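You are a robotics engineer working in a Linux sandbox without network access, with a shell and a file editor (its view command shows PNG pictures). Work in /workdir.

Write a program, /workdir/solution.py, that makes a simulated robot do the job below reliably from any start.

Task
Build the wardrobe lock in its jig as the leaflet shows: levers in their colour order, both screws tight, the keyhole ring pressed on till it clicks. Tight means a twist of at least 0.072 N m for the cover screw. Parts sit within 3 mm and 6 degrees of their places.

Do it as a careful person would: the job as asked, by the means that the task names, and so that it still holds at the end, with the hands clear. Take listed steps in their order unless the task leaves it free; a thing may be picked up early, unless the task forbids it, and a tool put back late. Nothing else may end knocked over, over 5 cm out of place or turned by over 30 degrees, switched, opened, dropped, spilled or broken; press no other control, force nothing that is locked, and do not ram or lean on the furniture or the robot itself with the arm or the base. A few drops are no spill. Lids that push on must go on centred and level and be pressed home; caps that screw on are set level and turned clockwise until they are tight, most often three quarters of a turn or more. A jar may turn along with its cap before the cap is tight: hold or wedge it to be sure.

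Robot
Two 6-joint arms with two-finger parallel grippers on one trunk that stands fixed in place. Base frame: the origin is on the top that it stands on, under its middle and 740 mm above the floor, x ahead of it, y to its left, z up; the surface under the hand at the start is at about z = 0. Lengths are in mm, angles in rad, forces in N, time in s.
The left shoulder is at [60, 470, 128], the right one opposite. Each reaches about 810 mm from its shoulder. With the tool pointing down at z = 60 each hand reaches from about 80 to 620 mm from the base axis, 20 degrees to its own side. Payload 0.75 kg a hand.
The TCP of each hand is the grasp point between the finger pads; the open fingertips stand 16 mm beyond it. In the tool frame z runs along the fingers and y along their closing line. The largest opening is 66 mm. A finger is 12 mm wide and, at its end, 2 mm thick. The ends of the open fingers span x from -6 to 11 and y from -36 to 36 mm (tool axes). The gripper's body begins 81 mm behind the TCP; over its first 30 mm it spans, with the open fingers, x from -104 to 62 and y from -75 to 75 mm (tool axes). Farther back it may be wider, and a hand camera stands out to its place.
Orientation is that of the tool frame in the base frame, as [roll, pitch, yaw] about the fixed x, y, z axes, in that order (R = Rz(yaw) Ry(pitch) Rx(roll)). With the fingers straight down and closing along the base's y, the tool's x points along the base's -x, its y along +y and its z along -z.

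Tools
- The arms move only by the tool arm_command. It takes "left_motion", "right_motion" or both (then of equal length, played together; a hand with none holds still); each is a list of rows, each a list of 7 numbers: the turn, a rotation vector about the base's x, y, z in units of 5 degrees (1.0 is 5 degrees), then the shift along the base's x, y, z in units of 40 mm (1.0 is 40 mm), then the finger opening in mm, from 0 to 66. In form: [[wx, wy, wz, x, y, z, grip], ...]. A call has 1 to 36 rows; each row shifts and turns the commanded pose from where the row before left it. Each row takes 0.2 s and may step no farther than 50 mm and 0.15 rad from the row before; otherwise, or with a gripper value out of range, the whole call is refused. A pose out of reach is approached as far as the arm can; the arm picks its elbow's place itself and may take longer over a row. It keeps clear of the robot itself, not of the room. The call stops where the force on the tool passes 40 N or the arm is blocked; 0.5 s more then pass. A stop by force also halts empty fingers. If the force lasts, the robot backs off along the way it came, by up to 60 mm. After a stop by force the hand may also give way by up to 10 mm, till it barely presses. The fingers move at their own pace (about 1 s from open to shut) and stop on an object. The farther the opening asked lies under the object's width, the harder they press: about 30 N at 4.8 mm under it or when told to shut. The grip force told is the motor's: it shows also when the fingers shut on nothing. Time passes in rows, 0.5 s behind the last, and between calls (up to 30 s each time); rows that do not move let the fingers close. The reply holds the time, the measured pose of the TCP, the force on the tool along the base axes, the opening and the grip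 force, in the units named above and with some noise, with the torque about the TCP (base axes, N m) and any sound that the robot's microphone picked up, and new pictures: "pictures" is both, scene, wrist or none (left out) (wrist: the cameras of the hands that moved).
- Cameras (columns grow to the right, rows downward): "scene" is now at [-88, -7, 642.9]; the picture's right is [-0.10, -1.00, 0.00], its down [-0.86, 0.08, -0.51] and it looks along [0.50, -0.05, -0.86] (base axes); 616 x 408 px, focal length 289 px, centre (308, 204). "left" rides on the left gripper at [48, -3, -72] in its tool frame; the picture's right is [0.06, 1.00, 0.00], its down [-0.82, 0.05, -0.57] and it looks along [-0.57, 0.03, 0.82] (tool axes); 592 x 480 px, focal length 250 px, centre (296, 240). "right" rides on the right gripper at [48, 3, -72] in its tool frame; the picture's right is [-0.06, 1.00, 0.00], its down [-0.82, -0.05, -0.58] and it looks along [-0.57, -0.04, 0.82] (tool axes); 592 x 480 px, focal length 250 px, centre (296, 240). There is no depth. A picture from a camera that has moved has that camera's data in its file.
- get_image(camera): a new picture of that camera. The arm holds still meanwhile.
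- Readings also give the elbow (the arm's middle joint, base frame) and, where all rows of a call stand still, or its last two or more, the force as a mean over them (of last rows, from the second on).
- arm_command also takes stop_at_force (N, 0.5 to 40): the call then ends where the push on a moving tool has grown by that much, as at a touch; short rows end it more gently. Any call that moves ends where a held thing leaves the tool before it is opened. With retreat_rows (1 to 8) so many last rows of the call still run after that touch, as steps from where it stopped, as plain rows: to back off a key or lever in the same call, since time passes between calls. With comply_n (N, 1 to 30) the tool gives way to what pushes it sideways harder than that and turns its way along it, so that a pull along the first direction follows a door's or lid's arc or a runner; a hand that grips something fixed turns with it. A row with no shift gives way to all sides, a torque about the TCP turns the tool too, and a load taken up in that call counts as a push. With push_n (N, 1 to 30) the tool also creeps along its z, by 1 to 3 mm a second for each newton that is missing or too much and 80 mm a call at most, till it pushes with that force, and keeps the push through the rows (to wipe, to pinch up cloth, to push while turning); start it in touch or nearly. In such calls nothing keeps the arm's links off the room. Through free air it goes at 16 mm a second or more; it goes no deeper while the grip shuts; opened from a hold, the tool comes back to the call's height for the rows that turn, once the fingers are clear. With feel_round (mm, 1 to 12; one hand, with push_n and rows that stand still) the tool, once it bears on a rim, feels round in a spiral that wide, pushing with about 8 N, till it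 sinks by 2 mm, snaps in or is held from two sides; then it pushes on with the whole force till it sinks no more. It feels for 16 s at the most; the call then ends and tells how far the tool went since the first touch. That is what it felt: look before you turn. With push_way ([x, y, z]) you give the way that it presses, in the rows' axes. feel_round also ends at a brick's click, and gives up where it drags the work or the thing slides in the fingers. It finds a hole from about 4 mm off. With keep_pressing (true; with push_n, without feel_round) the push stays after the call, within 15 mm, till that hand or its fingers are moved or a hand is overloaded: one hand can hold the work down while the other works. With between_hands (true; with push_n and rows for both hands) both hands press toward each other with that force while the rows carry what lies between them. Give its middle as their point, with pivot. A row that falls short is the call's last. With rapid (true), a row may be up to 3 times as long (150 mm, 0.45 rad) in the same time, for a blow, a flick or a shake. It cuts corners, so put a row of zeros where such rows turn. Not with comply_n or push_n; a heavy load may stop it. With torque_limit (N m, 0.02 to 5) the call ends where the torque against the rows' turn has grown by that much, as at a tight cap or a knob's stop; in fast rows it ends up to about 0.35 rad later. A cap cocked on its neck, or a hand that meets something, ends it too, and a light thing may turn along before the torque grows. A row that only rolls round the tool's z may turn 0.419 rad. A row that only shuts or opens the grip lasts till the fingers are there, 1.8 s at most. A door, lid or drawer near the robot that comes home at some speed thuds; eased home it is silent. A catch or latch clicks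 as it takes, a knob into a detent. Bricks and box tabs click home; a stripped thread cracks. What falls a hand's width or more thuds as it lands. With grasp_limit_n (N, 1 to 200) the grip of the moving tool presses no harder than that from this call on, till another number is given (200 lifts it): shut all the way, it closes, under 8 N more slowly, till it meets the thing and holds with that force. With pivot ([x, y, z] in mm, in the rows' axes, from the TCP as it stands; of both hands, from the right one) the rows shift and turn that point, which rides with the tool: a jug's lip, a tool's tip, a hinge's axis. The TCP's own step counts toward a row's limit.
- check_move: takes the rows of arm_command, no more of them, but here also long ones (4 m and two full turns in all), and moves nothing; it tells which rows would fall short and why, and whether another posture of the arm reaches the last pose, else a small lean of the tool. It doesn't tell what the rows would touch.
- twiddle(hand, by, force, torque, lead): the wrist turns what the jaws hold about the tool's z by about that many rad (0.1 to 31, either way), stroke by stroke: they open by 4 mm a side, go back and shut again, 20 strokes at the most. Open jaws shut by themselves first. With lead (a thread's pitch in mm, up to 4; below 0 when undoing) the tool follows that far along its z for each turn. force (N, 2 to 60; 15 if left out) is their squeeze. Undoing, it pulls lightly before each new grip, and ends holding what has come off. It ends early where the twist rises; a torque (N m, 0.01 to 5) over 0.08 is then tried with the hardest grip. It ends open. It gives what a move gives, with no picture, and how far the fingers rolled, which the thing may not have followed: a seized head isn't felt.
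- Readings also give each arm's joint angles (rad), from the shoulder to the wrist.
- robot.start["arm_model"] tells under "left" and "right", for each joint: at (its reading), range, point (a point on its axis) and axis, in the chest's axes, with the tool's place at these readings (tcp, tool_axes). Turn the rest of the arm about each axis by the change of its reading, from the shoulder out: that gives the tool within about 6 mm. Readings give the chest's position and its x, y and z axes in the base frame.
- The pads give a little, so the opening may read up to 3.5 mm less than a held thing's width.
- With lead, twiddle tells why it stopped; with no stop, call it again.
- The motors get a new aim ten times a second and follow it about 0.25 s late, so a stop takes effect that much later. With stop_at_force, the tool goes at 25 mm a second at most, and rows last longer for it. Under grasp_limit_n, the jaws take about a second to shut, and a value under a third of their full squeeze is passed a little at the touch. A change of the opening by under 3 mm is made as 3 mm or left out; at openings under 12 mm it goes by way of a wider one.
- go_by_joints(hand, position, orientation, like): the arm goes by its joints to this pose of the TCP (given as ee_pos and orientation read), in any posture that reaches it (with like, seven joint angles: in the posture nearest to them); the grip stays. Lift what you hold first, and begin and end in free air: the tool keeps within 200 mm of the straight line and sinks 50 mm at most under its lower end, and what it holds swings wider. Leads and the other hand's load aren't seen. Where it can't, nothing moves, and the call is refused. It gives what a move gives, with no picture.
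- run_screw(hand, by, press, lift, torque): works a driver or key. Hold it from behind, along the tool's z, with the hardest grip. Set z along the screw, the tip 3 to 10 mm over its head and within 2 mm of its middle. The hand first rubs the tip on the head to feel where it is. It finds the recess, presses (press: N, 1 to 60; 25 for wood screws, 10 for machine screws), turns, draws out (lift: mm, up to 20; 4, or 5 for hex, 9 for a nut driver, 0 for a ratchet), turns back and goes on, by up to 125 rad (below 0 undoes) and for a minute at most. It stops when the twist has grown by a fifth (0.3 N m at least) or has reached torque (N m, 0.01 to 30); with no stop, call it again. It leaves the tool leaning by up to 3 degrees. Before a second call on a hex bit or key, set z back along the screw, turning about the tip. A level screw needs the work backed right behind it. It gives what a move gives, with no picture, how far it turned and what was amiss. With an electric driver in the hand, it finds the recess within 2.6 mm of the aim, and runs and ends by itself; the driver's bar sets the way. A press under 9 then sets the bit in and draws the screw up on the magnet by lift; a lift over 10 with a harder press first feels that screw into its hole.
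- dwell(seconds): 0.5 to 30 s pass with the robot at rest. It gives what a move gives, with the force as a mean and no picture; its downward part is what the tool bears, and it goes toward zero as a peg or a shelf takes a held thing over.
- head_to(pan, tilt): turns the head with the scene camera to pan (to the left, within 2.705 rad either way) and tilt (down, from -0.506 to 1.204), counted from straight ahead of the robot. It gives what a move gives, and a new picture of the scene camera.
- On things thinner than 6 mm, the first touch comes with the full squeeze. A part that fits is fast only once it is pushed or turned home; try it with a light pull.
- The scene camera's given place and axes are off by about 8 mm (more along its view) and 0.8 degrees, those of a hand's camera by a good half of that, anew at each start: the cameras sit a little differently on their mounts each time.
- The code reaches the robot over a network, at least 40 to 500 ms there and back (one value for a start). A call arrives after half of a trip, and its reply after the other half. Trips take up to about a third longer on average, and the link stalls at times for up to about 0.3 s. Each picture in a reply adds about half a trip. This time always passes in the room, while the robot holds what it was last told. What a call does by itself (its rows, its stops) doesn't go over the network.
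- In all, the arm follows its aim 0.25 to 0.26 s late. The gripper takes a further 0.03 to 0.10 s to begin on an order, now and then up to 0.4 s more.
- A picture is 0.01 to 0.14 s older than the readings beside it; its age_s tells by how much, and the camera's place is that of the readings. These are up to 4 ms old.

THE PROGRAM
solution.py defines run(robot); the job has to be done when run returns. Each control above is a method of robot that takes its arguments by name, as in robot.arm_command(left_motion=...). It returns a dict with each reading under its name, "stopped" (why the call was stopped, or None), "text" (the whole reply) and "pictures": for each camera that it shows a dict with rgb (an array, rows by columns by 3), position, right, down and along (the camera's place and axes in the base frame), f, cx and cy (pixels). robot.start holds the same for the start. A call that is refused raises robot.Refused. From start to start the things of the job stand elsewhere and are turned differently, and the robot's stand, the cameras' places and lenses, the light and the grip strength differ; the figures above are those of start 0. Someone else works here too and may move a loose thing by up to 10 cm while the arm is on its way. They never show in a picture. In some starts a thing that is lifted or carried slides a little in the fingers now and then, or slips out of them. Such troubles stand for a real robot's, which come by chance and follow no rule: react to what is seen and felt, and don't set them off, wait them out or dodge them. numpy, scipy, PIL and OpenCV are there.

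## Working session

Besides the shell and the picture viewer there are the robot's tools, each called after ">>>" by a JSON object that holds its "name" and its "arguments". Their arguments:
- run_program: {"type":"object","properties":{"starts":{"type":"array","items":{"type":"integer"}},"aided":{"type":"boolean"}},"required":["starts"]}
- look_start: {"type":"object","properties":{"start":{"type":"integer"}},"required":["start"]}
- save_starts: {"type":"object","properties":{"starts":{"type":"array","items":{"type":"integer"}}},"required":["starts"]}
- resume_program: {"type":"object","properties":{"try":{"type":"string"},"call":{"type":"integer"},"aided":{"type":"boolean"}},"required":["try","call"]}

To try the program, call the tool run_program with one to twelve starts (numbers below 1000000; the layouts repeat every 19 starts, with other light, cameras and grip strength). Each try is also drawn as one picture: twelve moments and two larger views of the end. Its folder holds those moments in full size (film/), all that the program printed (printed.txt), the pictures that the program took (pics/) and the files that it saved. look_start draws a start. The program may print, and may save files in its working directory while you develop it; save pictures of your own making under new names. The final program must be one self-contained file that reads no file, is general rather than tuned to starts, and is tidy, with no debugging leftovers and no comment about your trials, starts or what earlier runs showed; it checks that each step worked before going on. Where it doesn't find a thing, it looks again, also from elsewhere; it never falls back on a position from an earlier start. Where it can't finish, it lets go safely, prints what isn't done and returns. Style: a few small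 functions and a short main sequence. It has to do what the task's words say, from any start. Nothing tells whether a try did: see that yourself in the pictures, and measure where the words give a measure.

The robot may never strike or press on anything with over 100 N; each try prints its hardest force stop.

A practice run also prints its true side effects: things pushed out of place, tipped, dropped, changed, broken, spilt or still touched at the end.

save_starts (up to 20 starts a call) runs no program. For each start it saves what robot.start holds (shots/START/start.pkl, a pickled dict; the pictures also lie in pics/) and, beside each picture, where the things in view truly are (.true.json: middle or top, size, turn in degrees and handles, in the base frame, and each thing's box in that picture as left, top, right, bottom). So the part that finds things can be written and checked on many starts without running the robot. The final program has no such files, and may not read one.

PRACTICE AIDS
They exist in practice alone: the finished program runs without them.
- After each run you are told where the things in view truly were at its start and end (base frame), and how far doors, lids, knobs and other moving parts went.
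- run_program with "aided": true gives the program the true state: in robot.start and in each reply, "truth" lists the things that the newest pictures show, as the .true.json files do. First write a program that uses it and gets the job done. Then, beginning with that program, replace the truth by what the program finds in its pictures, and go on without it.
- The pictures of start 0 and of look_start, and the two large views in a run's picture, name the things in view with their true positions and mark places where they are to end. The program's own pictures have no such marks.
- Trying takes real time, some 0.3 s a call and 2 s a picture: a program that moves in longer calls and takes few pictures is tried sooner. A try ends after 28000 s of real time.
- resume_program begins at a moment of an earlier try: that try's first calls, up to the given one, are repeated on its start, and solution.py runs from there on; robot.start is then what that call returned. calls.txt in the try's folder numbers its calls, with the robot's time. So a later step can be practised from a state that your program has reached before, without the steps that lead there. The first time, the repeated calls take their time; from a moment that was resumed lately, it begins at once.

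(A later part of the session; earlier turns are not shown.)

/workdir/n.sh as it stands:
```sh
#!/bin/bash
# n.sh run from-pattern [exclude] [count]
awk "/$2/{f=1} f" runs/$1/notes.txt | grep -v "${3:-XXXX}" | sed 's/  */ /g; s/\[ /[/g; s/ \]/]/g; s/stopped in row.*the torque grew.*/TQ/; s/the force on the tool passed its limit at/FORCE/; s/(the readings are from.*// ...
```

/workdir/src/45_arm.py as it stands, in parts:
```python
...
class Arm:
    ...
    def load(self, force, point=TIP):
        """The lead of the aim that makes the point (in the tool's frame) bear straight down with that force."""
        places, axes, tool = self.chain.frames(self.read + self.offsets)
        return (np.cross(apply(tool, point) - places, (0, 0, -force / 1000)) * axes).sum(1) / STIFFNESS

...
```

```bash
cd /workdir && ./n.sh 047_start3 "done survey" "settle|miss|rolled|through|hover|plan" 400 | cut -c1-150
```

```text
60/22 ==== done survey
65/24 inspect case False 0.76 tilt 0.33 [0. -0.8 -0.6] 
65/24 plan right 0.57 8.00
67/25 hover 0.81 647 [-0. 0.1 -0.1]
69/25 settle 2 [-0. 0.5 0.4]
71/25 down [18.4 1.1 -0.9]
73/25 grip -0.95 57.10 [0.8 0.3 1.4]
76/26 held 0.81 606 [0. -0.2 -0.1 -0.1 -0.1 0.1] [([252, -32, 45], -90, 1)]
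76/26 miss [-0.9 -2.4 17. -1.3 -2.4 17.7]
80/26 settle 4 [-0.5 0.1 0.5]
81/27 held 0.81 606 [-0. 0. -0. 0.1 0. -0.] [([252, -30, 46], -90, 0)]
81/27 miss [-0.8 -0.5 20. -0.7 -0.5 19.7]
86/27 down [19.8 8.7 7.1 4.7 1.7 0.5]
86/27 lower 0 0.47 [-0.7 -1.1 -0.4 -1.1]
91/28 through 0.20
91/28 seated 0.80 0.80 [-0.1 0.6 0.3] [0.1 0.1 0.2] [([253, -29, 27], -90, 0)]
91/28 ==== done case
95/30 inspect bolt False 0.72 tilt 1.30 [-0.4 -0.3 0.2] 
95/30 plan right 0.04 -0.00
97/31 hover 0.71 176 [-0. 0.1 0.3]
98/31 settle 1 [-0.3 -0.3 -0.2]
100/31 down [17.8 1.4 0.5]
102/31 grip 0.48 19.30 [-0.1 0.1 -0.5]
105/32 held 0.76 128 [0.1 0.1 0.4 0.2 -0.1 -0.1] [([263, -20, 57], -90, 1)]
105/32 miss [0. -1.6 34.1 -0.3 -1.6 34.5]
110/32 settle 5 [-0.4 -0.4 -0.8]
111/33 held 0.77 130 [-0. -0. 0.1 0.1 0.1 0.1] [([262, -19, 57], -90, 1)]
111/33 miss [-0.2 -0.4 34.1 -0.4 -0.4 34.4]
123/33 down [34. 27.8 25.8 22.7 20.6 18.3 15.1 13.4 10.5 7.4 5. 3.2 0.8]
123/33 lower 0 0.80 [-0. -1.1 -0.1 -1.1]
128/34 through 0.05
128/34 seated 0.84 0.84 [-0.2 -0.6 1.5] [1.1 -1.4 -0.4] [([263, -19, 24], -90, 0)]
128/34 ==== done bolt
133/36 inspect key barrel False 0.72 tilt 0.38 [0.2 -0.1 0.7] 
133/36 plan left 0.03 -0.00
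135/37 hover 0.73 110 [-0. -0.4 -0.2]
137/37 settle 2 [-0.2 0.2 0.1]
139/37 down [18.1 1.5 0.1]
141/37 grip 0.07 10.90 [1.1 -0.3 -0.2]
144/38 held 0.77 53 [-0.2 0. -0.1 -0.3 -0.7 0.1] [([236, -29, 55], 125, 0)]
144/38 miss [0.2 0.4 26.9]
148/38 settle 4 [0.6 -0.2 -1.8]
149/39 held 0.77 57 [0.1 -0.2 0.2 1. 0.2 -0.] [([237, -30, 50], 125, 2)]
149/39 miss [-0. -0.5 21.7]
158/39 down [21.7 16.5 14.4 12.8 10.2 7.6 4.9 3.2 0.8 0.7]
158/39 lower 0 0.74 [-0.2 -0.7]
163/40 through 0.27
163/40 seated 0.72 0.72 [-0. -0. -0.1] [-0.6 -0.7 0.1] [([236, -30, 29], 126, 0)]
163/40 ==== done key barrel
167/42 inspect guide sleeve False 0.76 tilt 0.22 [0.1 -0.8 -0.9] 
167/42 plan left 0.83 -0.00
169/43 hover 0.87 69 [0.2 -0.2 -0.2]
170/43 settle 1 [-0.2 -0.1 0.1]
172/43 down [18.1 1. 0.1]
174/43 grip 0.15 9.80 [0.7 1. -0.4]
177/44 held 0.60 32 [0.1 0. 0. -0.3 -0. -0.] [([246, 1, 51], 6, 1)]
177/44 miss [-0.1 -0.1 26.2]
182/44 settle 5 [-0.6 0.2 0.3]
183/45 held 0.60 32 [0. 0. -0.1 -0.3 0. -0.] [([246, 2, 49], 7, 1)]
183/45 miss [-0.5 0.2 23.9]
188/45 down [18.8 9.9 6.9 4.6 2.5 0.5]
188/45 lower 5.12 0.52 [-0.2 -0.3]
193/46 through 0.20
193/46 seated 0.63 0.54 [0.2 -0.2 -0.1] [-0.4 -0.3 -0.] [([246, 1, 24], 12, 0)]
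193/46 ==== done guide sleeve
197/48 inspect red lever False 0.78 tilt 0.30 [0.2 -0.2 -0.5] 
197/48 plan left 3.63 -8.00
199/49 hover 0.80 213 [0. -0.4 0.2]
202/49 settle 3 [-0.5 -0.2 -0.]
204/49 down [18. 2.2 0.1]
206/49 grip 0.10 18.40 [-0.3 1.3 -1.6]
209/50 held 0.67 187 [0.5 0.1 -0.4 -0.4 -0.8 -1.4] [([260, -38, 52], -88, 1)]
209/50 miss [0.5 0.2 33.]
211/50 settle 2 [-0.2 0.1 0.6]
212/51 held 0.68 187 [0. 0.1 0. -0.1 -0.1 -0.1] [([260, -38, 53], -89, 1)]
212/51 miss [-0.1 0.2 33.]
219/51 down [23.7 14.3 12.2 8.4 6.9 3.4 2.5 0.1]
219/51 lower 9.27 0.08 [-0.2 0.6]
224/52 through 0.28
224/52 seated 0.80 0.80 [-0.3 0.6 1.2] [-0.4 -0.1 0.7] [([260, -39, 19], -88, 0)]
224/52 ==== done red lever
228/54 inspect white lever False 0.31 tilt 46.23 [259.7 -41. -12.3] 
232/56 inspect white lever False 0.77 tilt 1.60 [-0.3 -0.5 -0.1] 
232/56 plan left 2.89 -8.00
234/57 hover 0.73 211 [-0.1 0.1 0.3]
235/57 settle 1 [-0.5 0.2 0.2]
237/57 down [18.2 3. 0.]
239/57 grip 0.01 18.80 [0.9 -0.9 -0.]
242/58 held 0.71 187 [-0.1 -0. 0.1 0.3 -0.1 0.9] [([263, -38, 53], -91, 2)]
242/58 miss [-0.5 -0.5 31.]
248/58 settle 6 [0.1 -1. 0.6]
249/59 held 0.71 187 [-0. -0. 0. -0. 0.1 -0.] [([262, -39, 53], -90, 2)]
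249/59 miss [-0.1 -1.2 30.8]
252/59 settle 3 [-0.1 0. -0.1]
253/60 held 0.70 187 [0.1 0. -0.1 0.2 -0.1 -0.1] [([262, -37, 51], -89, 2)]
253/60 miss [-0. 0.9 29.6]
256/60 settle 3 [-0. 0.4 0.6]
262/60 down [20. 11.5 8.5 4.6 2.2 1.1 -1.]
262/60 lower 10.83 -0.96 [-0.3 0.7]
267/61 through 0.27
267/61 seated 0.79 0.79 [-1.9 0.5 1.6] [0.4 0.7 2.9] [([261, -38, 22], -86, 0)]
272/63 inspect white lever True 0.85 tilt 2.23 [-0.3 -1.1 0.] [([261, -38, 22], -86, 0)]
272/63 plan right 10.37 -0.00
274/64 hover 0.80 215 [-0. -0.3 0.1]
275/64 settle 1 [-0.8 -0.3 -0.]
281/64 down [18. 10. 9.6 8.6 8.3 7.8 7.6]
281/64 blocked [2.4 -1.9 -7.5]
286/66 inspect white lever True 0.82 tilt 0.71 [-0.1 -0.6 -0.5] [([261, -38, 22], -86, 0)]
286/66 plan right 11.37 -0.00
288/67 hover 0.73 216 [-0.2 0.2 0.3]
289/67 settle 1 [-0.4 0.3 0.6]
299/67 down [18.6 8.6 7.8 6.6 5.6 4.5 3.9 1.9 1.8 1.8 1.8]
301/67 grip 1.79 19.30 [-3. 0.3 -2.]
304/68 held 0.77 177 [0.8 -0.3 0.1 0.1 -0. -0.9] [([262, -41, 56], -88, 0)]
304/68 miss [-0.3 -2.1 34.2]
308/68 settle 4 [-0.2 0.6 0.7]
309/69 held 0.76 177 [0.2 -0.1 -0.1 0.2 -0.1 -0.1] [([262, -39, 52], -88, 1)]
309/69 miss [-0.1 0.2 31.1]
314/69 down [22.2 11.7 9.7 6.5 2.9 0.8]
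314/69 lower 8.88 0.77 [0.4 -0.1]
319/70 through 0.23
319/70 seated 0.79 0.79 [-0. -0.4 0.6] [0.3 -0.7 0.1] [([262, -39, 22], -88, 0)]
319/70 ==== done white lever
324/72 inspect blue lever False 0.80 tilt 0.46 [0.5 0.1 -0.2] 
324/72 plan left 2.18 -8.00
326/73 hover 0.77 215 [0.3 -0.3 0.9]
327/73 settle 1 [0.3 -0.5 -0.6]
329/73 down [17.4 3. 0.6]
331/73 grip 0.61 18.90 [1.9 -1. -0.4]
334/74 held 0.64 203 [-0.1 -0.3 0.8 0.4 0.3 0.8] [([259, -38, 53], -90, 0)]
334/74 miss [-1.5 -0.2 28.6]
336/74 settle 2 [0.4 0. -3.6]
337/75 held 0.67 203 [0. -0. 0. 0.4 0.1 -0.] [([260, -37, 49], -89, 0)]
337/75 miss [0.5 0.3 24.2]
345/75 down [15.9 12.3 9.7 9.2 8.4 5.1 5. 2.9 0.8]
345/75 lower 8.26 0.79 [-0.2 -0.]
350/76 through 0.46
350/76 seated 0.73 0.73 [0.6 -0.1 -0.4] [-0.1 -0.6 -0.4] [([260, -38, 24], -89, 0)]
350/76 ==== done blue lever
354/78 inspect purple lever False 0.82 tilt 1.28 [-0.2 -0.3 0.3] 
354/78 plan left 1.46 -8.00
356/79 hover 0.82 213 [0. -0.4 -0.4]
358/79 settle 2 [-0.4 -0.1 -0.8]
360/79 down [17.2 3.1 0.5]
362/79 grip 0.46 18.40 [0.3 -0.4 -1.]
365/80 held 0.67 186 [-0.1 -0.2 0.1 0.3 -0. 0.6] [([262, -38, 54], -90, 1)]
365/80 miss [-0.9 -0.8 27.2]
368/80 settle 3 [-0.1 0.6 -2.9]
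369/81 held 0.68 186 [0. -0. -0.1 -0.2 0.3 0.1] [([262, -37, 49], -89, 1)]
369/81 miss [-0.3 0.8 22.4]
371/81 settle 2 [-0.3 -0.3 -0.4]
372/82 held 0.69 184 [0.1 -0.1 -0.3 -0.3 0.5 0.3] [([262, -38, 52], -89, 1)]
372/82 miss [-0.3 -0.6 25.4]
378/82 down [18.3 12.9 9.6 6.8 4.7 2.5 -0.2]
378/82 lower 7.20 -0.20 [-0.4 -0.1]
383/83 through 0.44
383/83 seated 0.72 0.72 [0.7 -0.4 -1.1] [-0.2 -0.7 -0.2] [([262, -38, 26], -89, 0)]
383/83 ==== done purple lever
387/85 inspect green lever False 0.78 tilt 0.29 [0.5 -0.2 -0.2] 
387/85 plan left 1.15 -0.00
389/86 hover 0.72 233 [-0.1 -0.4 -0.5]
390/86 settle 1 [0.1 -0.2 -0.2]
392/86 down [17.8 2.4 -0.2]
394/86 grip -0.20 18.40 [-0.2 -0. 0.3]
397/87 held 0.66 208 [0.6 -0. -3.2 -0.2 -16.6 0.] [([257, -36, 37], -89, 12)]
397/87 miss [-3.5 1.7 15.]
399/87 settle 2 [-10.3 28.9 -1.]
400/88 held 0.71 208 [-0.1 -0.2 0.4 -0.4 0.5 0.1] [([250, -8, 50], -90, 3)]
400/88 miss [-10.2 29.8 22.1]
402/88 settle 2 [-10.7 28. -0.8]
403/89 held 0.74 208 [-0.2 -0.1 0.6 -0.1 0.7 0.2] [([250, -11, 50], -89, 1)]
403/89 miss [-10.7 28. 21.7]
405/89 settle 2 [-6.4 28.5 -15.2]
407/89 down [1.7 1.6 -1.]
407/89 lower 6.14 -0.96 [-5.6 28.7]
410/89 !! arm_command stopped in row 4 (left hand): FORCE 51 N 
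414/91 inspect green lever True 0.74 tilt 6.85 [-0.8 -0.4 -0.2] [([256, 3, 34], -92, 2)]
414/91 plan left 0.72 -8.00
416/92 hover 0.71 212 [0. 0.1 0.4]
417/92 settle 1 [-0.6 0. 0.7]
419/92 down [18.7 2.1 -0.4]
421/92 grip -0.38 18.60 [1. 0.2 0.5]
424/93 held 0.66 189 [0.2 -0.2 0.8 -0.1 1.4 0.3] [([261, -38, 55], -90, 5)]
424/93 miss [-0.3 -0.2 25.3]
427/93 settle 3 [0.4 0.1 -3.]
428/94 held 0.63 188 [0.1 0. -0.2 -0.1 1.2 0.2] [([261, -38, 49], -89, 4)]
428/94 miss [0.4 0.5 19.9]
436/94 down [13.7 8.7 7.6 5.7 5.5 4.1 2.8 0.8 -2.]
436/94 lower 6.31 -1.96 [-0.5 -0.3]
441/95 through 0.31
441/95 seated 0.74 0.74 [-0.8 0.5 1.] [-0.3 -1. 1.9] [([260, -38, 29], -87, 0)]
441/95 ==== done green lever
445/97 inspect black lever False 0.81 tilt 0.83 [0.2 -0.7 -0.5] 
445/97 plan left 1.30 -8.00
447/98 hover 0.80 213 [-0. 0.2 0.4]
448/98 settle 1 [0.5 -0.1 1.]
450/98 down [19. 2.3 -0.8]
452/98 grip -0.77 18.60 [-0.1 -1.6 1.1]
455/99 held 0.68 185 [-0. -0.3 -0.2 0.6 -0.9 1.6] [([261, -38, 53], -91, 2)]
455/99 miss [-2.1 -0.2 21.9]
456/99 settle 1 [0. 0.3 -0.]
457/100 held 0.57 181 [3. -0.4 -0.5 -0.3 0.4 -0.4] [([262, -35, 52], -86, 1)]
457/100 miss [0.1 3.5 21.3]
458/100 settle 1 [0.1 -0.4 0.3]
459/101 held 0.55 180 [0.2 0.2 -0.4 -0.5 0.9 -0.2] [([261, -39, 51], -87, 1)]
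459/101 miss [-0.2 -0.1 20.8]
463/101 down [15.1 5.5 3.2 0.9 -0.2]
463/101 lower 5.66 -0.24 [-0.5 -0.]
468/102 through 0.51
468/102 seated 0.72 0.72 [-1.4 0.9 1.4] [0.4 -0.5 2.3] [([261, -38, 31], -86, 0)]
468/102 ==== done black lever
473/104 inspect cover False 0.87 tilt 0.28 [0.2 -0.3 -1.1] 
473/104 plan right 0.57 -0.00
475/105 hover 0.93 272 [0.1 0.1 -0.2]
476/105 settle 1 [0.6 0.2 -0.3]
478/105 down [17.7 2.6 0.7]
480/105 grip 0.72 56.90 [1.3 1. 0.5]
483/106 held 0.91 246 [-0.2 -0.1 -0. 0. 0.1 -0.2] [([252, -31, 57], -90, 1)]
483/106 miss [-0.1 -1.9 21.6 -0.1 -1.9 22.]
484/106 !! arm_command stopped in row 7 (right hand): the held thing left the tool; the commanded pose is now the measured one []
489/107 through 0.19
489/107 seated 0.40 0.40 [-0.1 1.1 -1.4] [-0.3 0.6 0.3] [([246, -28, 43], -88, 13)]
493/109 inspect cover True 0.75 tilt 12.79 [0.2 -1. 0.2] [([246, -28, 43], -88, 13)]
493/109 plan right 0.54 -0.00
495/110 hover 0.88 272 [-0. -0. 0.2]
496/110 settle 1 [-0. 0.6 0.5]
498/110 down [18.5 2.3 0.]
500/110 grip 0.03 56.90 [-0. 0.2 -0.1]
503/111 held 0.90 247 [-0.3 -0.1 0.4 -0.3 -0. -0.1] [([252, -29, 57], -89, 0)]
503/111 miss [0.2 -4.8 22. 0.4 -4.6 21.7]
505/111 settle 2 [0. 0.2 -0.2]
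506/112 held 0.88 247 [-0. -0. 0. -0.1 -0. -0.] [([252, -25, 54], -90, 1)]
506/112 miss [-0.2 5.2 18.6 -0.3 5.1 18.8]
509/112 settle 3 [-0.5 -0.3 -0.3]
510/113 held 0.89 247 [0. 0. -0. 0.1 0. 0.] [([252, -30, 54], -90, 0)]
510/113 miss [-0.4 -0.3 19. -0.4 -0.3 19.]
515/113 down [18.5 10.6 7.4 6.8 5.9 -0.2]
515/113 lower 0.56 -0.22 [-0.3 -1.3 -0.2 -1.2]
520/114 through 0.16
520/114 seated 0.86 0.86 [-0.2 -1.1 -0.6] [-0.2 -0.1 -0.] [([252, -31, 34], -90, 0)]
520/114 ==== done cover
523/115 settle 1 [0.5 -0.2 1.]
526/115 down [15. 3.2 0.9 -0.4]
528/115 square -0.38 57.30 [0.4 -0.1 1.1 -0.1 0.2 -0.3] [1.6 -0.2 -0.6 -0.2 -0.1 0.1]
533/116 through 0.18
533/116 squared 0.88 [1.1 0.3 -0.6 -0.2 -0. -0.1]
560/127 inspect first screw False 0.26 tilt 75.02 [-51.1 79.5 -0.2] 
564/129 inspect first screw False 0.64 tilt 74.98 [-0.5 -1.2 -0.4] 
564/129 plan right 2.11 40.00
567/130 hover 0.68 63 [-0.8 -0.7 -0.]
569/130 settle 2 [0.6 -0.5 0.9]
573/130 down [18.9 1.5 1.4 1.4 1.4]
575/130 grip 1.38 7.90 [-1.1 0.8 -0.9]
578/131 held 0.74 26 [0.3 -0. -0.1 -0. 0. -0.] [([232, 12, 53], 152, 2)]
578/131 miss [-9. 1.6 14.6]
582/131 settle 4 [0.1 0.2 0.7]
583/132 held 0.78 25 [0.1 -0. -0.1 -0. 0. 0.] [([242, 10, 52], 151, 2)]
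583/132 miss [0.2 -0.1 14.]
588/132 down [14. 5.2 3.7 3.5 3.4 3.3]
590/133 held 0.85 25 [0.1 -0.1 -0.1 -0. 0. -0.] [([241, 10, 49], 151, 1)]
590/133 miss [6.8 -0.2 10.5]
592/133 settle 2 [-0. -0.1 -0.1]
593/134 held 0.88 25 [0. -0. -0.1 0. -0. 0.] [([234, 10, 50], 151, 1)]
593/134 miss [0.2 -0.5 11.9]
597/134 down [13.8 6.4 3.3 0.8 0.6]
598/135 lower 0.63 -1.83 [0.6 -0.8] [([235, 10, 38], 151, 1)]
603/136 through 0.29
603/136 seated 0.65 0.65 [0.3 -1.2 -0.9] [-0.1 0.1 0.] [([234, 11, 37], 151, 0)]
603/136 ==== done first screw
608/138 inspect second screw False 0.24 tilt 74.97 [4.8 86.6 9.6] 
612/140 inspect second screw False 0.26 tilt 74.98 [94.6 -172.9 12.4] 
633/149 inspect second screw False 0.00 tilt 0.00 [76.9 100.8 6.8] 
638/151 inspect second screw False 0.58 tilt 74.95 [0.5 -1.2 -2.1] 
638/151 plan right 2.47 45.00
640/152 hover 0.54 67 [0.2 1. 0.1]
641/152 settle 1 [0.2 -0.6 0.8]
644/152 down [18.7 1.7 1. 0.8]
646/152 grip 0.77 7.90 [-0.9 -0.3 -1.]
649/153 held 0.73 24 [-0.2 -0.1 -0. -0. -0. -0.] [([233, -72, 54], -59, 5), ([234, 11, 37], 151, 0)]
649/153 miss [-8.3 -0.9 16.5]
654/153 settle 5 [0.5 0.1 -0.2]
655/154 held 0.85 24 [-0.1 -0.1 -0. -0. -0. -0.] [([242, -71, 51], -59, 4), ([234, 11, 37], 151, 0)]
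655/154 miss [0.4 0.3 13.1]
660/154 down [13.1 6.1 4.3 4.2 4.2 4.1]
662/155 held 0.71 24 [0.1 0. 0. 0. -0. -0.] [([242, -74, 52], -60, 4), ([234, 11, 37], 151, 0)]
662/155 miss [7. -2.5 14.6]
663/155 settle 1 [-0.1 0.2 -0.4]
664/156 held 0.83 24 [-0.1 -0.1 0. -0. -0. -0.] [([235, -71, 50], -60, 4), ([234, 11, 37], 151, 0)]
664/156 miss [0.3 0.2 12.4]
668/156 down [12.9 6.5 3.3 1.2 -0.5]
669/157 lower -0.47 -0.45 [0.3 -0.3] [([235, -71, 37], -60, 0), ([234, 11, 37], 151, 0)]
674/158 through 0.22
674/158 seated 0.61 0.61 [0.7 -0.2 -0.4] [-0.1 0.1 0.1] [([235, -71, 37], -60, 0), ([234, 11, 37], 151, 0)]
674/158 ==== done second screw
679/159 settle 2 [0.5 -0.6 -0.]
681/159 down [13.9 3. 0.3]
685/159 spun 0.30 7.90 [0.2 1. 0.2] 7.80 [-0.3 1. -0.] -156.99 0.10
688/160 [([235, -71, 37], -60, 0), ([235, 11, 36], -160, 0)]
693/160 settle 4 [-0.9 -0.6 0.7]
695/160 down [14.7 2. 0.1]
699/160 spun 0.07 7.90 [0.6 0.2 -0.1] 7.80 [0.4 0.4 0.2] -156.77 0.15
702/161 [([235, -71, 37], -60, 0), ([235, 11, 35], -113, 0)]
704/161 settle 1 [0.6 0.4 -0.5]
706/161 down [13.5 1.3 -0.]
710/161 spun -0.03 7.80 [0.7 -0.1 0.2] 7.90 [0.6 -0.3 0.4] -157.10 0.10
713/162 [([235, -71, 37], -60, 0), ([235, 11, 35], -62, 0)]
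717/162 settle 3 [-0.8 -0. 0.1]
719/162 down [14.1 1.4 -0.]
723/162 spun -0.02 7.90 [-0.1 0.5 0.1] 7.90 [0.2 -0.1 0.9] -157.13 0.09
726/163 [([235, -71, 37], -60, 0), ([235, 11, 34], -16, 0)]
729/163 settle 2 [-0.5 -0.2 -1.7]
731/163 down [12.3 2.5 -0.]
735/163 spun -0.01 7.90 [-0.5 1.1 0.1] 7.90 [-0.3 0.5 0.6] -157.15 0.03
738/164 [([235, -71, 37], -60, 0), ([235, 11, 33], 31, 0)]
742/164 settle 3 [0. -0.3 0.]
744/164 down [14. 2.8 0.1]
748/164 spun 0.09 7.90 [-0. 0.1 0.1] 7.90 [0.5 0.1 0.2] -156.61 0.09
751/165 [([235, -71, 37], -60, 0), ([235, 11, 33], 77, 0)]
754/165 settle 2 [-0.1 -0. -0.1]
756/165 down [13.9 1.5 0.1]
760/165 spun 0.08 7.90 [-0.2 1.2 0.1] 7.90 [0.5 0. 0.1] -156.72 0.09
763/166 [([235, -71, 37], -60, 0), ([235, 11, 32], 148, 0)]
769/167 settle 2 [0.2 0.6 0.6]
771/167 down [14.6 1.7 -0.4]
775/167 spun -0.38 7.90 [-0.4 -0. -0.6] 7.90 [0. 0.2 -0.9] 156.70 0.06
778/168 [([235, -71, 36], -14, 0), ([236, 11, 32], 148, 0)]
781/168 settle 2 [-0. -0.3 0.1]
783/168 down [14.1 2. -0.8]
787/168 spun -0.78 7.90 [0.1 -0.2 -0.8] 7.90 [0.4 0.2 -0.6] 156.22 0.08
790/169 [([236, -71, 35], 33, 0), ([235, 11, 32], 148, 0)]
793/169 settle 2 [-0.2 -0.6 -0.2]
795/169 down [13.8 1.2 -0.7]
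799/169 spun -0.67 7.90 [-0.6 0.2 -1.] 7.90 [0.1 -0.6 -0.8] 156.65 0.07
802/170 [([236, -71, 35], 79, 0), ([235, 11, 32], 149, 0)]
805/170 settle 2 [-0.7 0.6 -0.1]
807/170 down [13.9 1.3 -0.4]
811/170 spun -0.37 7.90 [0.4 0.3 -0.5] 7.90 [0.6 0.5 -0.7] 156.33 0.06
814/171 [([235, -71, 34], 124, 0), ([235, 11, 32], 148, 0)]
817/171 settle 2 [0.1 0.1 0.8]
818/171 down [14.8 0.4]
822/171 spun 0.42 7.90 [0.5 -0.3 -0.4] 7.90 [0.2 -0.7 -0.8] 156.66 0.01
825/172 [([235, -71, 33], 169, 0), ([234, 11, 32], 148, 0)]
828/172 settle 2 [-0.3 -0.3 -1.]
830/172 down [13. 1.4 -0.2]
834/172 spun -0.17 7.90 [-0.6 -0.8 -0.5] 7.90 [1.2 -0.1 0.] 156.52 0.03
837/173 [([235, -71, 33], -145, 0), ([235, 11, 32], 149, 0)]
839/173 settle 1 [0.1 0.4 -1.]
841/173 down [13. 1.7 -0.2]
845/173 spun -0.19 7.90 [-0.3 -1.1 -0.8] 7.80 [0.2 1.3 -0.7] 156.43 0.13
848/174 [([236, -71, 32], -62, 0), ([235, 11, 32], 148, 0)]
848/174 ==== done run down
852/176 inspect screwdriver False 0.58 tilt 88.03 [-1.6 -1.3 -3.5] 
852/176 plan right 0.70 87.00
854/177 hover 0.61 359 [0.4 0.8 -4.1]
855/177 settle 1 [0.2 0. -0.4]
857/177 down [17.6 2.3 0.2]
859/177 grip 0.15 31.90 [-0.6 -1. -0.1]
862/177 settle 1 [-1.3 0.1 1.1]
863/177 swung [2.8 -0.8 12.7 -0.5 2. 0.3] 31.60
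867/178 driver 0.68 221 [-7.7 -0.3 167.4] [0.1 0.3 2.5]
873/178 settle 6 [0.1 0.5 -5.2]
874/179 driver 0.69 225 [-6. -0.1 169.] [-1.2 -0.2 4.1]
874/179 tip [0.6 1.6 5.5]
878/179 settle 4 [-0. 0.5 0.6]
879/180 driver 0.72 224 [-5.6 0.2 169.1] [-1.2 -0.2 4.2]
879/180 tip [0.5 1.1 7.5]
883/180 down [7.5 2.8 2.8 2.9 2.6]
885/180 rolled [0.4 -0.1 1.9] 0.14
891/180 rolled [0.3 -0.6 1.9] 0.24
899/181 stroke 1 [([234, -71, 32], -63, 0), ([236, 11, 32], 123, 0)]
901/181 settle 2 [1. -0.7 2.5]
902/182 driver 0.69 225 [-6. -0.5 169.1] [-1.1 -0.1 4.1]
902/182 tip [0.3 1.4 15.1]
905/182 settle 3 [-0.2 0.4 0.1]
906/183 driver 0.69 225 [-5.8 -0.4 169.1] [-1.2 -0.1 4.2]
906/183 tip [-0.1 -0.5 7.1]
910/183 down [7.1 3.4 3.4 3.5 3.5]
912/183 rolled [1.1 1. 3.1] 0.02
913/183 rolled [0.9 0.5 2.1] 0.04
914/183 rolled [0.6 0.2 2.3] 0.14
920/183 rolled [0.6 -0.4 2.2] 0.17
926/183 rolled [0.6 -1.1 2.1] 0.28
934/184 stroke 0 [([234, -71, 32], -95, 0), ([236, 11, 32], 123, 0)]
936/184 settle 1 [-0.3 -0.8 1.8]
937/184 swung [-2.3 0.5 0.2 -0.2 -0.5 0.1] 31.60
941/184 ==== done tight
945/186 inspect keyhole ring False 0.68 tilt 0.06 [-0.2 -0.5 -0.2] 
945/186 plan right 0.81 10.00
947/187 hover 0.72 135 [-0.1 0.2 0.3]
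949/187 settle 2 [-0.6 -0.2 -2.1]
952/187 down [15.9 3.6 1.9 -0.9]
954/187 grip -0.88 19.90 [-0.7 0.2 1.]
957/188 held 0.52 96 [-0.1 0. -0.1 0.1 0. 0.] [([237, -30, 64], -88, 1)]
957/188 miss [1.6 0.4 25.2]
959/188 settle 2 [-0.4 0.1 -0.6]
960/189 held 0.53 98 [0. -0.2 0. 0.1 -0.1 -0.1] [([236, -30, 55], -88, 0)]
960/189 miss [-0.1 0.2 16.3]
967/189 down [16.3 7.4 5.3 2.6 1.2 1.1 0.8 -0.3]
967/189 lower 0 -0.32 [0.6 0.2]
972/190 through 0.38
```

```bash
cd /workdir && for r in runs/047_* runs/044_* runs/046_*; do echo $r $(stat -c '%y' $r | cut -c12-19) $(stat -c '%w' $r | cut -c12-19) $(stat -c '%y' $r/notes.txt | cut -c12-19) $(ls -t --full-time $r/pics | tail -1 | awk '{print $7}' | cut -c1-8) $(ls -t --full-time $r/pics | sed -n 2p | awk '{print $7}' | cut -c1-8); done; ./n.sh 047_start3 "972.190" "XXX" 30; df -h /workdir | tail -1
```

```text
runs/047_start18 10:29:26 09:35:28 10:28:34 00:00:00 00:00:00
runs/047_start3 11:22:28 09:35:29 11:21:57 00:00:00 00:00:00
runs/047_start4 09:51:48 09:35:27 09:51:22 00:00:00 00:00:00
runs/047_start7 10:00:21 09:35:29 09:59:55 00:00:00 00:00:00
runs/044_start18 09:10:35 08:50:53 09:10:16 00:00:00 00:00:00
runs/044_start3 09:16:29 08:50:53 09:15:58 00:00:00 00:00:00
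runs/044_start7 09:14:46 08:50:52 09:14:25 00:00:00 00:00:00
runs/046_start3 09:28:14 09:25:29 09:28:07 00:00:00 00:00:00
972/190 through 0.38
972/190 seated 0.82 0.82 [0.2 -0.2 2.2] [0.9 0.4 -0.2] [([236, -31, 40], -100, 0)]
972/190 ==== done keyhole ring
975/191 settle 1 [-0. -0. 0.6]
977/191 down [13.6 1. 0.8]
978/191 )) heard: snap
978/191 pressed 20 0.76 [-0.4 0.2 -0.9 -0.2 -0.7 0.2] [-2. -1.2 22.4] 13.70 heard: snap | stops so far: 1, the hardest at 51 N
980/192 [([236, -30, 39], -100, 0)]
/dev/vda        252G  4.4G   77G   6% /
```

```bash
cd /workdir && ./n.sh 047_start7 "done guide" "settle|through|hover" 70 | cut -c1-150; echo; ./n.sh 047_start4 "done bolt" "settle|through|hover" 70 | cut -c1-150
```

```text
206/49 ==== done guide sleeve
210/51 inspect red lever False 0.81 tilt 1.08 [4.5 -1.4 0.8] 
210/51 plan left 3.23 -8.00
212/52 hover 0.83 232 [-0.7 0.1 0.]
214/52 settle 2 [0.3 -0.4 0.2]
216/52 down [18.2 2.9 0.1]
218/52 grip 0.14 18.70 [-0.4 -1.8 -0.]
221/53 held 0.71 204 [0. -0.6 -0.3 -0.2 -0.8 2.8] [([260, -39, 53], -92, 1)]
221/53 miss [-1. 0.1 35.4]
225/53 settle 4 [0.6 -0.1 -3.9]
226/54 held 0.71 205 [0.7 0. -0. 0.2 0.2 -3.1] [([260, -38, 47], -86, 0)]
226/54 miss [0.7 0.7 28.5]
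228/54 settle 2 [-0.1 -0. 0.3]
229/55 held 0.74 204 [0.1 0.3 -0.1 -0.1 0.1 -0.5] [([260, -39, 51], -89, 1)]
229/55 miss [0.2 0.2 33.1]
239/55 down [22.3 16.3 13.3 13.3 13.4 6.5 6.3 3.8 2.2 1.8 0.1]
239/55 lower 10.84 0.11 [0.9 -0.6]
244/56 through 0.23
244/56 seated 0.83 0.83 [0.3 0.7 2.5] [-0.2 0.7 -0.] [([261, -39, 19], -89, 0)]
249/58 inspect red lever True 0.65 tilt 1.51 [3.4 -2.2 0.6] [([261, -39, 19], -89, 0)]
249/58 plan right 10.87 -0.00
251/59 hover 0.73 216 [-0.2 0.5 0.1]
252/59 settle 1 [-0.2 -0.7 0.9]
259/59 down [18.9 10.2 9.5 9.2 7.9 7.2 6.8 6.]
259/59 blocked [3.8 -3.5 -6.]
264/61 inspect red lever True 0.70 tilt 5.44 [3.2 -2. -0.4] [([261, -39, 19], -89, 0)]
264/61 plan right 13.06 -0.00
266/62 hover 0.76 224 [0.4 0.4 0.5]
267/62 settle 1 [-0.4 0.4 1.5]
271/62 down [19.5 17.8 17.7 17.6 17.8]
271/62 blocked [-2.2 0.6 -17.9]
276/64 inspect red lever True 0.67 tilt 0.83 [3.6 -1.8 -0.1] [([261, -38, 19], -89, 0)]
276/64 plan left 13.15 -8.00
279/65 hover 0.81 220 [-0.8 0.1 0.2]
280/65 settle 1 [0.1 0.6 0.1]
283/65 down [18.1 18. 17.8 17.8]
283/65 blocked [-4.8 1.4 -17.3]
289/67 inspect red lever True 0.65 tilt 1.17 [3.6 -2.4 0.9] [([261, -39, 19], -89, 0)]
289/67 plan right 12.95 16.00
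291/68 hover 0.80 223 [-0.8 0.4 -0.8]
292/68 settle 1 [-0.4 0.5 0.7]
296/68 down [18.7 12.2 11.9 11.5 11.]
296/68 blocked [6.6 -1.8 -9.6]
301/70 inspect red lever True 0.71 tilt 9.11 [3.1 -1.6 0.1] [([261, -39, 19], -89, 0)]
301/70 plan left 15.03 -24.00
304/71 hover 0.60 217 [-0.2 0.7 0.3]
305/71 settle 1 [0.1 -0.5 1.1]
309/71 down [19.1 16.8 16.7 16.6 16.6]
309/71 blocked [-9.7 -3. -13.5]
315/73 inspect red lever True 0.65 tilt 1.40 [3.5 -2.1 0.6] [([261, -39, 19], -89, 0)]
315/73 plan right 13.64 -0.00
317/74 hover 0.80 213 [0.1 -0.4 0.2]
318/74 settle 1 [-0.4 0.7 1.1]
322/74 down [19.1 15.6 15.5 15.5 15.5]
322/74 blocked [-1.2 0. -15.6]
327/76 inspect red lever True 0.69 tilt 1.07 [3.5 -1.9 -0.3] [([261, -38, 19], -89, 0)]
327/76 plan right 15.13 -16.00
329/77 hover 0.82 208 [-0.1 -0.1 0.1]
331/77 settle 2 [0.5 -0. 0.8]
334/77 down [18.8 18.6 18.5 18.4]
334/77 blocked [-8.9 -2.9 -16.7]
339/79 inspect red lever True 0.68 tilt 1.45 [3.5 -1.7 -0.5] [([261, -38, 19], -89, 0)]
339/79 plan right 15.71 16.00
341/80 hover 0.78 218 [-0.1 -0.7 0.4]
343/80 settle 2 [0.4 -0.5 1.]
346/80 down [19. 18.5 18.5 18.4]
346/80 blocked [5.1 -0.3 -17.7]

137/34 ==== done bolt
141/36 inspect key barrel False 0.80 tilt 0.53 [2.1 0.6 0.8] 
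141/36 plan right 0.01 -0.00
143/37 hover 0.88 109 [-0. -0.2 -0.1]
147/37 settle 4 [-0.6 -0.6 0.6]
149/37 down [18.6 1.3 -1.1]
151/37 grip -1.08 10.80 [1.3 0.1 0.2]
154/38 held 0.75 49 [-0.2 0.1 -0.1 -0. -0.1 0.1] [([188, 21, 55], 90, 0)]
154/38 miss [1.9 1.2 26.7]
160/38 settle 6 [-1.9 0.6 -0.6]
161/39 held 0.81 49 [0.1 -0.2 -0.1 0. -0. 0.] [([185, 20, 51], 90, 1)]
161/39 miss [-1.7 0.6 22.7]
166/39 settle 5 [0.1 0.1 1.5]
167/40 held 0.83 49 [0.1 0. -0.1 -0. -0.1 0.] [([186, 20, 54], 90, 1)]
167/40 miss [-0.2 0.4 25.5]
174/40 down [25.5 15.1 13. 9.9 7.5 5. 3. 0.5]
174/40 lower 0 0.52 [0.2 0.5]
179/41 through 0.21
179/41 seated 0.77 0.77 [-1.3 0.2 3.8] [0.6 -0.2 -0.] [([186, 20, 29], 90, 0)]
184/43 inspect key barrel True 0.53 tilt 129.39 [86.5 -1.6 -9.3] [([186, 20, 29], 90, 0)]
184/43 plan right 13.28 90.00
187/44 hover 0.34 95 [0.4 3. -0.]
191/46 inspect key barrel True 0.41 tilt 84.54 [92. -9.1 -23.2] [([186, 20, 29], 90, 0)]
200/50 inspect key barrel True 0.53 tilt 113.69 [54.8 169.9 1.3] [([186, 20, 29], 90, 0)]
200/50 plan right 11.97 65.00
203/51 hover 0.32 102 [3.1 -7.2 -0.1]
207/53 inspect key barrel True 0.52 tilt 114.28 [119.3 187.5 3.3] [([186, 20, 29], 90, 0)]
207/53 plan left 11.94 65.00
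210/54 hover 0.29 101 [1.3 -10. -0.1]
214/56 inspect key barrel True 0.54 tilt 128.44 [125.6 278.8 -17.9] [([186, 20, 29], 90, 0)]
214/56 plan left 20.84 90.00
216/57 hover 0.42 99 [-0.6 2.4 -0.]
222/57 settle 6 [1.2 -1.4 5.1]
223/57 !! arm_command stopped in row 3 (left hand): FORCE 51 N 
223/57 blocked [-13.3 -0.8 -19.]
228/59 inspect key barrel True 0.40 tilt 82.60 [63. 271. -4.3] [([186, 20, 29], 90, 0)]
236/63 inspect key barrel True 0.59 tilt 96.48 [48.8 174.1 -22.4] [([186, 20, 29], 90, 0)]
236/63 plan left 17.97 90.00
238/64 hover 0.40 89 [6.2 4.7 0.]
240/64 settle 2 [-0.6 -0.1 0.6]
242/64 !! arm_command stopped in row 1 (left hand): FORCE 48 N 
242/64 blocked [-1.6 0.1 -11.3]
248/66 inspect key barrel True 0.68 tilt 112.56 [98.8 273.8 -15.4] [([186, 20, 29], 90, 0)]
248/66 plan left 16.07 90.00
251/67 hover 0.26 85 [-8.7 8.2 0.]
255/69 inspect key barrel True 0.48 tilt 89.65 [48.7 272.6 -22.9] [([186, 20, 29], 90, 0)]
263/73 inspect key barrel True 0.51 tilt 84.20 [111.3 166.9 -12.6] [([186, 20, 29], 90, 0)]
263/73 plan left 4.42 -50.00
265/74 hover 0.45 90 [-0.3 0.8 -0.]
268/74 settle 3 [-0. 0.7 0.7]
272/74 down [18.8 2. 2.2 2.3 2.3]
274/74 grip 2.30 0.00 [3. 3.7 -0.6]
280/76 inspect key barrel True 0.45 tilt 126.42 [91.6 170.9 -11.] [([186, 20, 29], 90, 0)]
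288/80 inspect key barrel True 0.59 tilt 93.58 [74.9 197.8 8.8] [([186, 20, 29], 90, 0)]
288/80 plan right 2.73 40.00
291/81 hover 0.28 109 [-7.1 9.4 -0.1]
```

```bash
cd /workdir && ./n.sh 047_start18 "done survey" "settle|through|hover|miss|down" 120 | cut -c1-150
```

```text
58/21 ==== done survey
63/23 inspect case False 0.72 tilt 9.04 [-2.2 -2.3 0.3] 
63/23 plan right 0.02 -0.00
65/24 hover 0.77 641 [0.1 0.2 0.]
67/24 settle 2 [-0.5 0.1 0.2]
69/24 down [18.2 3. -0.2]
71/24 grip -0.16 57.10 [-0.1 0.1 0.]
74/25 held 0.72 611 [0.1 0.1 -0.1 0.1 -0. -0.1] [([253, 19, 45], -90, 1)]
74/25 miss [0.3 -1.5 17. 0.3 -1.5 17.2]
78/25 settle 4 [-0. 0.1 -1.3]
79/26 held 0.73 611 [0. -0. -0. -0. -0. -0.] [([253, 20, 45], -90, 0)]
79/26 miss [0.1 -0.1 17.2 -0. -0.1 17.4]
85/26 down [17.3 12. 9. 6.8 4. 1.8 -0.9]
85/26 lower 0 -0.91 [-0.1 0.1 -0.2 0.1]
90/27 through 0.30
90/27 seated 0.77 0.77 [-0.1 0.5 -0.7] [-0.1 -0.1 -0.] [([253, 20, 27], -90, 0)]
90/27 ==== done case
94/29 inspect bolt False 0.78 tilt 0.28 [-2.9 -2.5 -0.8] 
94/29 plan right 1.19 -8.00
96/30 hover 0.72 193 [0.3 0.5 -0.1]
97/30 settle 1 [0.4 0.3 -0.7]
99/30 down [17.3 2.2 0.7]
101/30 grip 0.74 19.30 [-1.3 -2.3 -2.4]
104/31 held 0.73 150 [0.6 0.3 -0.4 -1. 0.9 1.3] [([261, 29, 49], -92, 2)]
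104/31 miss [-0.8 -2. 24.4 -2. -1.9 27.]
109/31 settle 5 [0.5 -0.2 -0.3]
110/32 held 0.72 151 [0. 0. -0.1 -0. 0.1 -0.1] [([263, 31, 57], -90, 1)]
110/32 miss [0.6 -0.2 34.8 0.6 -0.2 35.1]
127/32 down [34.7 24.8 22.2 18. 17.3 13.3 11.6 9.9 8.6 7.8 4.5 4.4 4.4 3.6 2.5 2.5 2. 0.7]
127/32 lower 0 0.70 [-0. -0.6 0.3 -0.6]
132/33 through 0.08
132/33 seated 0.75 0.75 [0.2 -1.2 1.7] [-0.9 -0.3 0.2] [([264, 30, 24], -89, 0)]
132/33 ==== done bolt
136/35 inspect key barrel False 0.75 tilt 0.50 [-1.5 -1.3 0.4] 
136/35 plan right 0.01 -0.00
138/36 hover 0.74 110 [0.7 0.2 -0.1]
139/36 settle 1 [-0.8 -0.2 -0.4]
142/36 down [17.6 3.5 1. -0.7]
144/36 grip -0.71 10.80 [0.6 -1.2 0.8]
147/37 held 0.71 50 [-0.4 0. -0.1 0.3 -0.1 0.1] [([237, 21, 56], 59, 0)]
147/37 miss [0.7 0.8 26.3]
151/37 settle 4 [0.4 0.3 1.8]
152/38 held 0.75 50 [0. 0.1 -0.1 -0.2 0.4 0.1] [([236, 20, 56], 59, 0)]
152/38 miss [-0.1 0.1 25.6]
161/38 down [25.6 17.5 15.5 13.2 11. 8.3 6.3 4. 1. -0.7]
161/38 lower 0 -0.74 [0. 0.1]
166/39 through 0.19
166/39 seated 0.72 0.72 [-1.2 -0.5 2.8] [-0.5 0.3 -0.] [([236, 20, 29], 59, 0)]
171/41 inspect key barrel True 0.22 tilt 90.32 [32.7 70.2 -1.1] [([236, 20, 29], 59, 0)]
179/45 inspect key barrel True 0.49 tilt 92.83 [59.2 193.4 -1.3] [([236, 20, 29], 59, 0)]
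179/45 plan right 4.22 40.00
182/46 hover 0.35 109 [1.7 4.6 -0.3]
186/48 inspect key barrel True 0.45 tilt 87.25 [110.1 168.5 -1.5] [([236, 20, 29], 59, 0)]
195/52 inspect key barrel True 0.51 tilt 92.22 [67.2 195.4 -27.] [([236, 20, 29], 59, 0)]
195/52 plan left 19.79 65.00
198/53 hover 0.29 103 [-5.5 -10.3 0.1]
202/55 inspect key barrel True 0.50 tilt 113.44 [-11.9 190.7 -19.3] [([236, 20, 29], 59, 0)]
202/55 plan left 18.49 90.00
205/56 hover 0.53 84 [-3.9 10.6 -0.1]
208/56 !! arm_command stopped in row 9 (left hand): FORCE 45 N 
208/56 blocked [-9.7 -0. -22.3]
213/58 inspect key barrel True 0.42 tilt 85.22 [-2.4 284.5 -30.3] [([236, 20, 29], 59, 0)]
221/62 inspect key barrel True 0.46 tilt 69.49 [95.7 167.2 -16.6] [([236, 20, 29], 59, 0)]
225/64 inspect key barrel True 0.46 tilt 88.80 [55.1 194.8 -6.6] [([236, 20, 29], 59, 0)]
254/76 inspect key barrel True 0.10 tilt 0.01 [24.5 69.9 -4.9] [([236, 20, 29], 59, 0)]
258/78 inspect key barrel True 0.42 tilt 115.05 [47.2 165.1 0.2] [([236, 20, 29], 59, 0)]
262/80 inspect key barrel True 0.44 tilt 86.03 [-160.6 162.1 -29.8] [([236, 20, 29], 59, 0)]
294/94 inspect key barrel True 0.42 tilt 118.40 [55.4 169.9 -4.3] [([236, 20, 29], 59, 0)]
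298/96 inspect key barrel True 0.36 tilt 118.30 [-1.7 182.7 -4.6] [([236, 20, 29], 59, 0)]
302/98 inspect key barrel True 0.51 tilt 96.58 [59.9 272.2 -26.1] [([236, 20, 29], 59, 0)]
302/98 plan left 20.03 90.00
305/99 hover 0.25 101 [1.4 4.1 0.]
309/101 inspect key barrel True 0.48 tilt 89.69 [106. 270.3 10.2] [([236, 20, 29], 59, 0)]
317/105 inspect key barrel True 0.50 tilt 89.45 [-3.1 172.4 -6.5] [([236, 20, 29], 59, 0)]
317/105 plan left 4.48 40.00
319/106 hover 0.23 109 [-4.9 11.1 0.3]
323/108 inspect key barrel True 0.37 tilt 87.20 [47.8 166.4 -4.5] [([236, 20, 29], 59, 0)]
331/112 inspect key barrel True 0.42 tilt 119.78 [121. 281.9 6.] [([236, 20, 29], 59, 0)]
335/114 inspect key barrel True 0.44 tilt 111.96 [7.5 208.2 11.8] [([236, 20, 29], 59, 0)]
364/126 inspect key barrel True 0.41 tilt 126.57 [110.9 167.8 -0.6] [([236, 20, 29], 59, 0)]
368/128 inspect key barrel True 0.40 tilt 90.64 [55.4 170.7 -5.9] [([236, 20, 29], 59, 0)]
372/130 inspect key barrel True 0.43 tilt 88.83 [55. 195.1 -7.3] [([236, 20, 29], 59, 0)]
402/143 inspect key barrel True 0.58 tilt 108.67 [56.1 288.9 -5.4] [([236, 20, 29], 59, 0)]
402/143 plan left 11.85 65.00
404/144 hover 0.31 103 [-12.1 0.3 0.3]
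408/146 inspect key barrel True 0.40 tilt 90.58 [53.2 277.1 -16.1] [([236, 20, 29], 59, 0)]
416/150 inspect key barrel True 0.40 tilt 97.43 [55.1 166.3 -0.9] [([236, 20, 29], 59, 0)]
420/152 inspect key barrel True 0.48 tilt 96.81 [60.3 272.9 -26.8] [([236, 20, 29], 59, 0)]
446/163 inspect key barrel True 0.73 tilt 103.78 [-6.2 204.8 -8.9] [([236, 20, 29], 59, 0)]
446/163 plan left 12.02 60.00
449/164 hover 0.32 105 [-3.6 -1.7 0.1]
453/166 inspect key barrel True 0.42 tilt 76.10 [56.1 194.4 -9.9] [([236, 20, 29], 59, 0)]
461/170 inspect key barrel True 0.61 tilt 0.50 [-1.6 -3.3 0.6] [([236, 20, 29], 59, 0)]
461/170 plan right 0.00 -0.00
464/171 hover 0.66 110 [0.6 0.5 0.]
465/171 settle 1 [-0.1 -0.5 -2.1]
467/171 down [15.9 2.4 -0.4]
469/171 grip -0.40 10.20 [0.3 0.2 0.4]
472/172 held 0.77 51 [-0.2 0.2 0. -0.6 -0.4 0.] [([235, 20, 55], -8, 1)]
472/172 miss [-0.3 0.6 26.8]
477/172 settle 5 [-0.5 -0.2 1.5]
478/173 held 0.79 50 [0. -0. -0. -0.1 -0.3 0.] [([236, 19, 53], -8, 0)]
478/173 miss [-0.2 -0.3 24.6]
485/173 down [24.6 14.5 12.5 9.4 6.7 4.9 2.4 0.6]
485/173 lower 0 0.61 [0.3 0.5]
490/174 through 0.16
490/174 seated 0.73 0.73 [-1. 0.1 4.3] [-0.3 0.1 0.] [([236, 20, 29], -8, 0)]
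494/176 inspect key barrel True 0.10 tilt 0.01 [23. 69.4 -14.9] [([236, 20, 29], -8, 0)]
503/180 inspect key barrel True 0.20 tilt 120.02 [41.8 79.7 -17.3] [([236, 20, 29], -8, 0)]
507/182 inspect key barrel True 0.39 tilt 91.92 [55.8 168.5 -31.8] [([236, 20, 29], -8, 0)]
532/192 inspect key barrel True 0.48 tilt 91.50 [53.5 168. -28.5] [([236, 20, 29], -8, 0)]
536/194 inspect key barrel True 0.52 tilt 5.58 [-1.3 -1.3 1.5] [([236, 20, 29], -8, 0)]
536/194 plan left 0.00 -0.00
538/195 hover 0.49 109 [-0.2 -0.4 0.2]
539/195 settle 1 [0.6 0.4 0.7]
541/195 down [18.7 1.9 0.6]
543/195 grip 0.62 10.20 [0.9 1. -1.5]
546/196 held 0.53 51 [0.3 0. 0.1 -0. -0.2 0.] [([236, 20, 56], 8, 6)]
546/196 miss [-1.5 1. 29.2]
550/196 settle 4 [-0.4 0.3 -1.6]
```

```bash
cd /workdir && head -5 runs/047_start3/calls.txt | cut -c1-200; sed -n 195,226p runs/047_start3/calls.txt | cut -c1-90; python - <<'E'
import pickle,re,numpy as np
L=pickle.load(open('runs/047_start3/log.pkl','rb'))
T={}
for l in open('runs/047_start3/calls.txt'):
    m=re.match(r'\s*(\d+)\D+?([\d.]+) s',l)
    if m: T[int(m[1])]=float(m[2])
print(len(T))
for k,v in L['marks'].items(): print(k,v['call'],T.get(v['call']))
np.set_printoptions(precision=3,suppress=True,linewidth=170)
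for m in L['moves']:
    if 392<=m[0]<=411: print(m[0],m[2],m[3],m[4]-m[3],m[5])
E
```

```text
1 2.7 s arm_command
2 5.7 s arm_command
3 7.2 s head_to
4 13.1 s arm_command
5 13.4 s get_image
195 532.9 s get_image
196 537.3 s arm_command
197 537.6 s get_image
198 543.2 s arm_command
199 543.6 s get_image
200 546.6 s arm_command
201 549.2 s arm_command
202 552.0 s arm_command
203 553.7 s arm_command
204 554.6 s arm_command
205 555.7 s arm_command
206 557.1 s arm_command
207 559.0 s arm_command
208 564.0 s arm_command
209 564.3 s get_image
210 567.5 s arm_command
211 570.1 s arm_command
212 570.4 s get_image
213 572.3 s arm_command
214 573.3 s arm_command
215 574.3 s arm_command
216 575.3 s arm_command
217 576.3 s arm_command
218 577.4 s arm_command
219 578.4 s arm_command
220 579.4 s arm_command
221 581.5 s arm_command
222 583.3 s arm_command
223 587.4 s arm_command
224 587.7 s get_image
225 598.4 s arm_command
226 598.7 s get_image
981
survey 60 215.2
case 91 300.2
bolt 128 388.9
key barrel 163 461.1
guide sleeve 193 523.8
red lever 224 587.7
white lever 319 815.2
blue lever 350 883.4
purple lever 383 953.9
green lever 441 1104.4
black lever 468 1159.4
cover 520 1307.2
first screw 603 1503.5
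second screw 674 1689.4
run down 848 2161.9
tight 941 2343.1
keyhole ring 972 2413.9
392 True [ 0.93   0.011  2.254  0.006  0.885 -0.676] [-0.001 -0.001  0.     0.     0.001 -0.002] [0.6, -1.8, 5.9]
393 True [ 0.93  -0.004  2.245  0.006  0.891 -0.676] [-0.001  0.015  0.008  0.002 -0.004 -0.001] [2.5, -2.2, -0.6]
394 True [ 0.93  -0.004  2.245  0.006  0.891 -0.676] [-0.002  0.014  0.009  0.004 -0.006 -0.003] [1.7, -1.7, 0.5]
395 True [ 0.93  -0.104  2.174  0.005  1.044 -0.675] [-0.001  0.03   0.014  0.003 -0.004 -0.001] [0.8, -0.5, -9.3]
396 True [ 1.201  0.881  0.704  0.01   1.569 -0.394] [ 0.002  0.025  0.009  0.005 -0.002  0.008] [8.8, -22.7, 9.2]
398 True [ 1.233  1.188  0.182 -0.088  2.062 -0.388] [-0.002 -0.063  0.093 -0.001 -0.046 -0.009] [-3.2, 11.4, 0.7]
399 True [ 1.233  1.188  0.182 -0.088  2.062 -0.388] [ 0.002 -0.045  0.074 -0.002 -0.033 -0.003] [-0.9, 2.2, 3.9]
401 True [ 1.23   1.187  0.182 -0.076  2.058 -0.381] [ 0.001 -0.051  0.091 -0.003 -0.044  0.005] [-3.6, 8.0, 2.8]
402 True [ 1.23   1.187  0.182 -0.076  2.058 -0.381] [-0.    -0.057  0.095  0.008 -0.048  0.004] [-5.6, 11.4, 10.5]
404 True [ 1.229  1.185  0.182 -0.073  2.051 -0.379] [ 0.002 -0.044  0.085 -0.003 -0.043  0.005] [-1.7, 3.9, 2.6]
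405 True [ 1.229  1.185  0.182 -0.073  2.051 -0.379] [-0.007 -0.013  0.061  0.004 -0.037  0.007] [-1.5, 7.4, 3.3]
406 True [ 1.222  1.161  0.269 -0.069  1.997 -0.371] [-0.     0.012 -0.028 -0.001  0.017 -0.002] [1.3, -1.1, 4.4]
407 True [ 1.222  1.153  0.293 -0.068  1.982 -0.37 ] [-0.001 -0.003  0.003 -0.002 -0.001 -0.002] [4.5, -9.8, 9.9]
408 True [ 1.222  1.164  0.286 -0.072  1.987 -0.376] [ 0.    -0.016  0.012 -0.001 -0.008  0.002] [-4.3, 12.3, 5.3]
409 True [ 1.222  1.164  0.286 -0.072  1.987 -0.376] [-0.004 -0.032  0.04  -0.002 -0.027  0.002] [7.2, -18.0, 6.0]
410 False [ 1.222  1.159  0.4   -0.085  2.115 -0.395] [-0.006 -0.013 -0.09  -0.013 -0.057  0.01 ] [-5.1, 14.3, -1.0]
411 True [ 1.273  0.681  0.977 -0.162  1.589 -1.103] [-0.004  0.019 -0.028  0.013  0.02  -0.015] [3.8, -14.6, 3.9]
```

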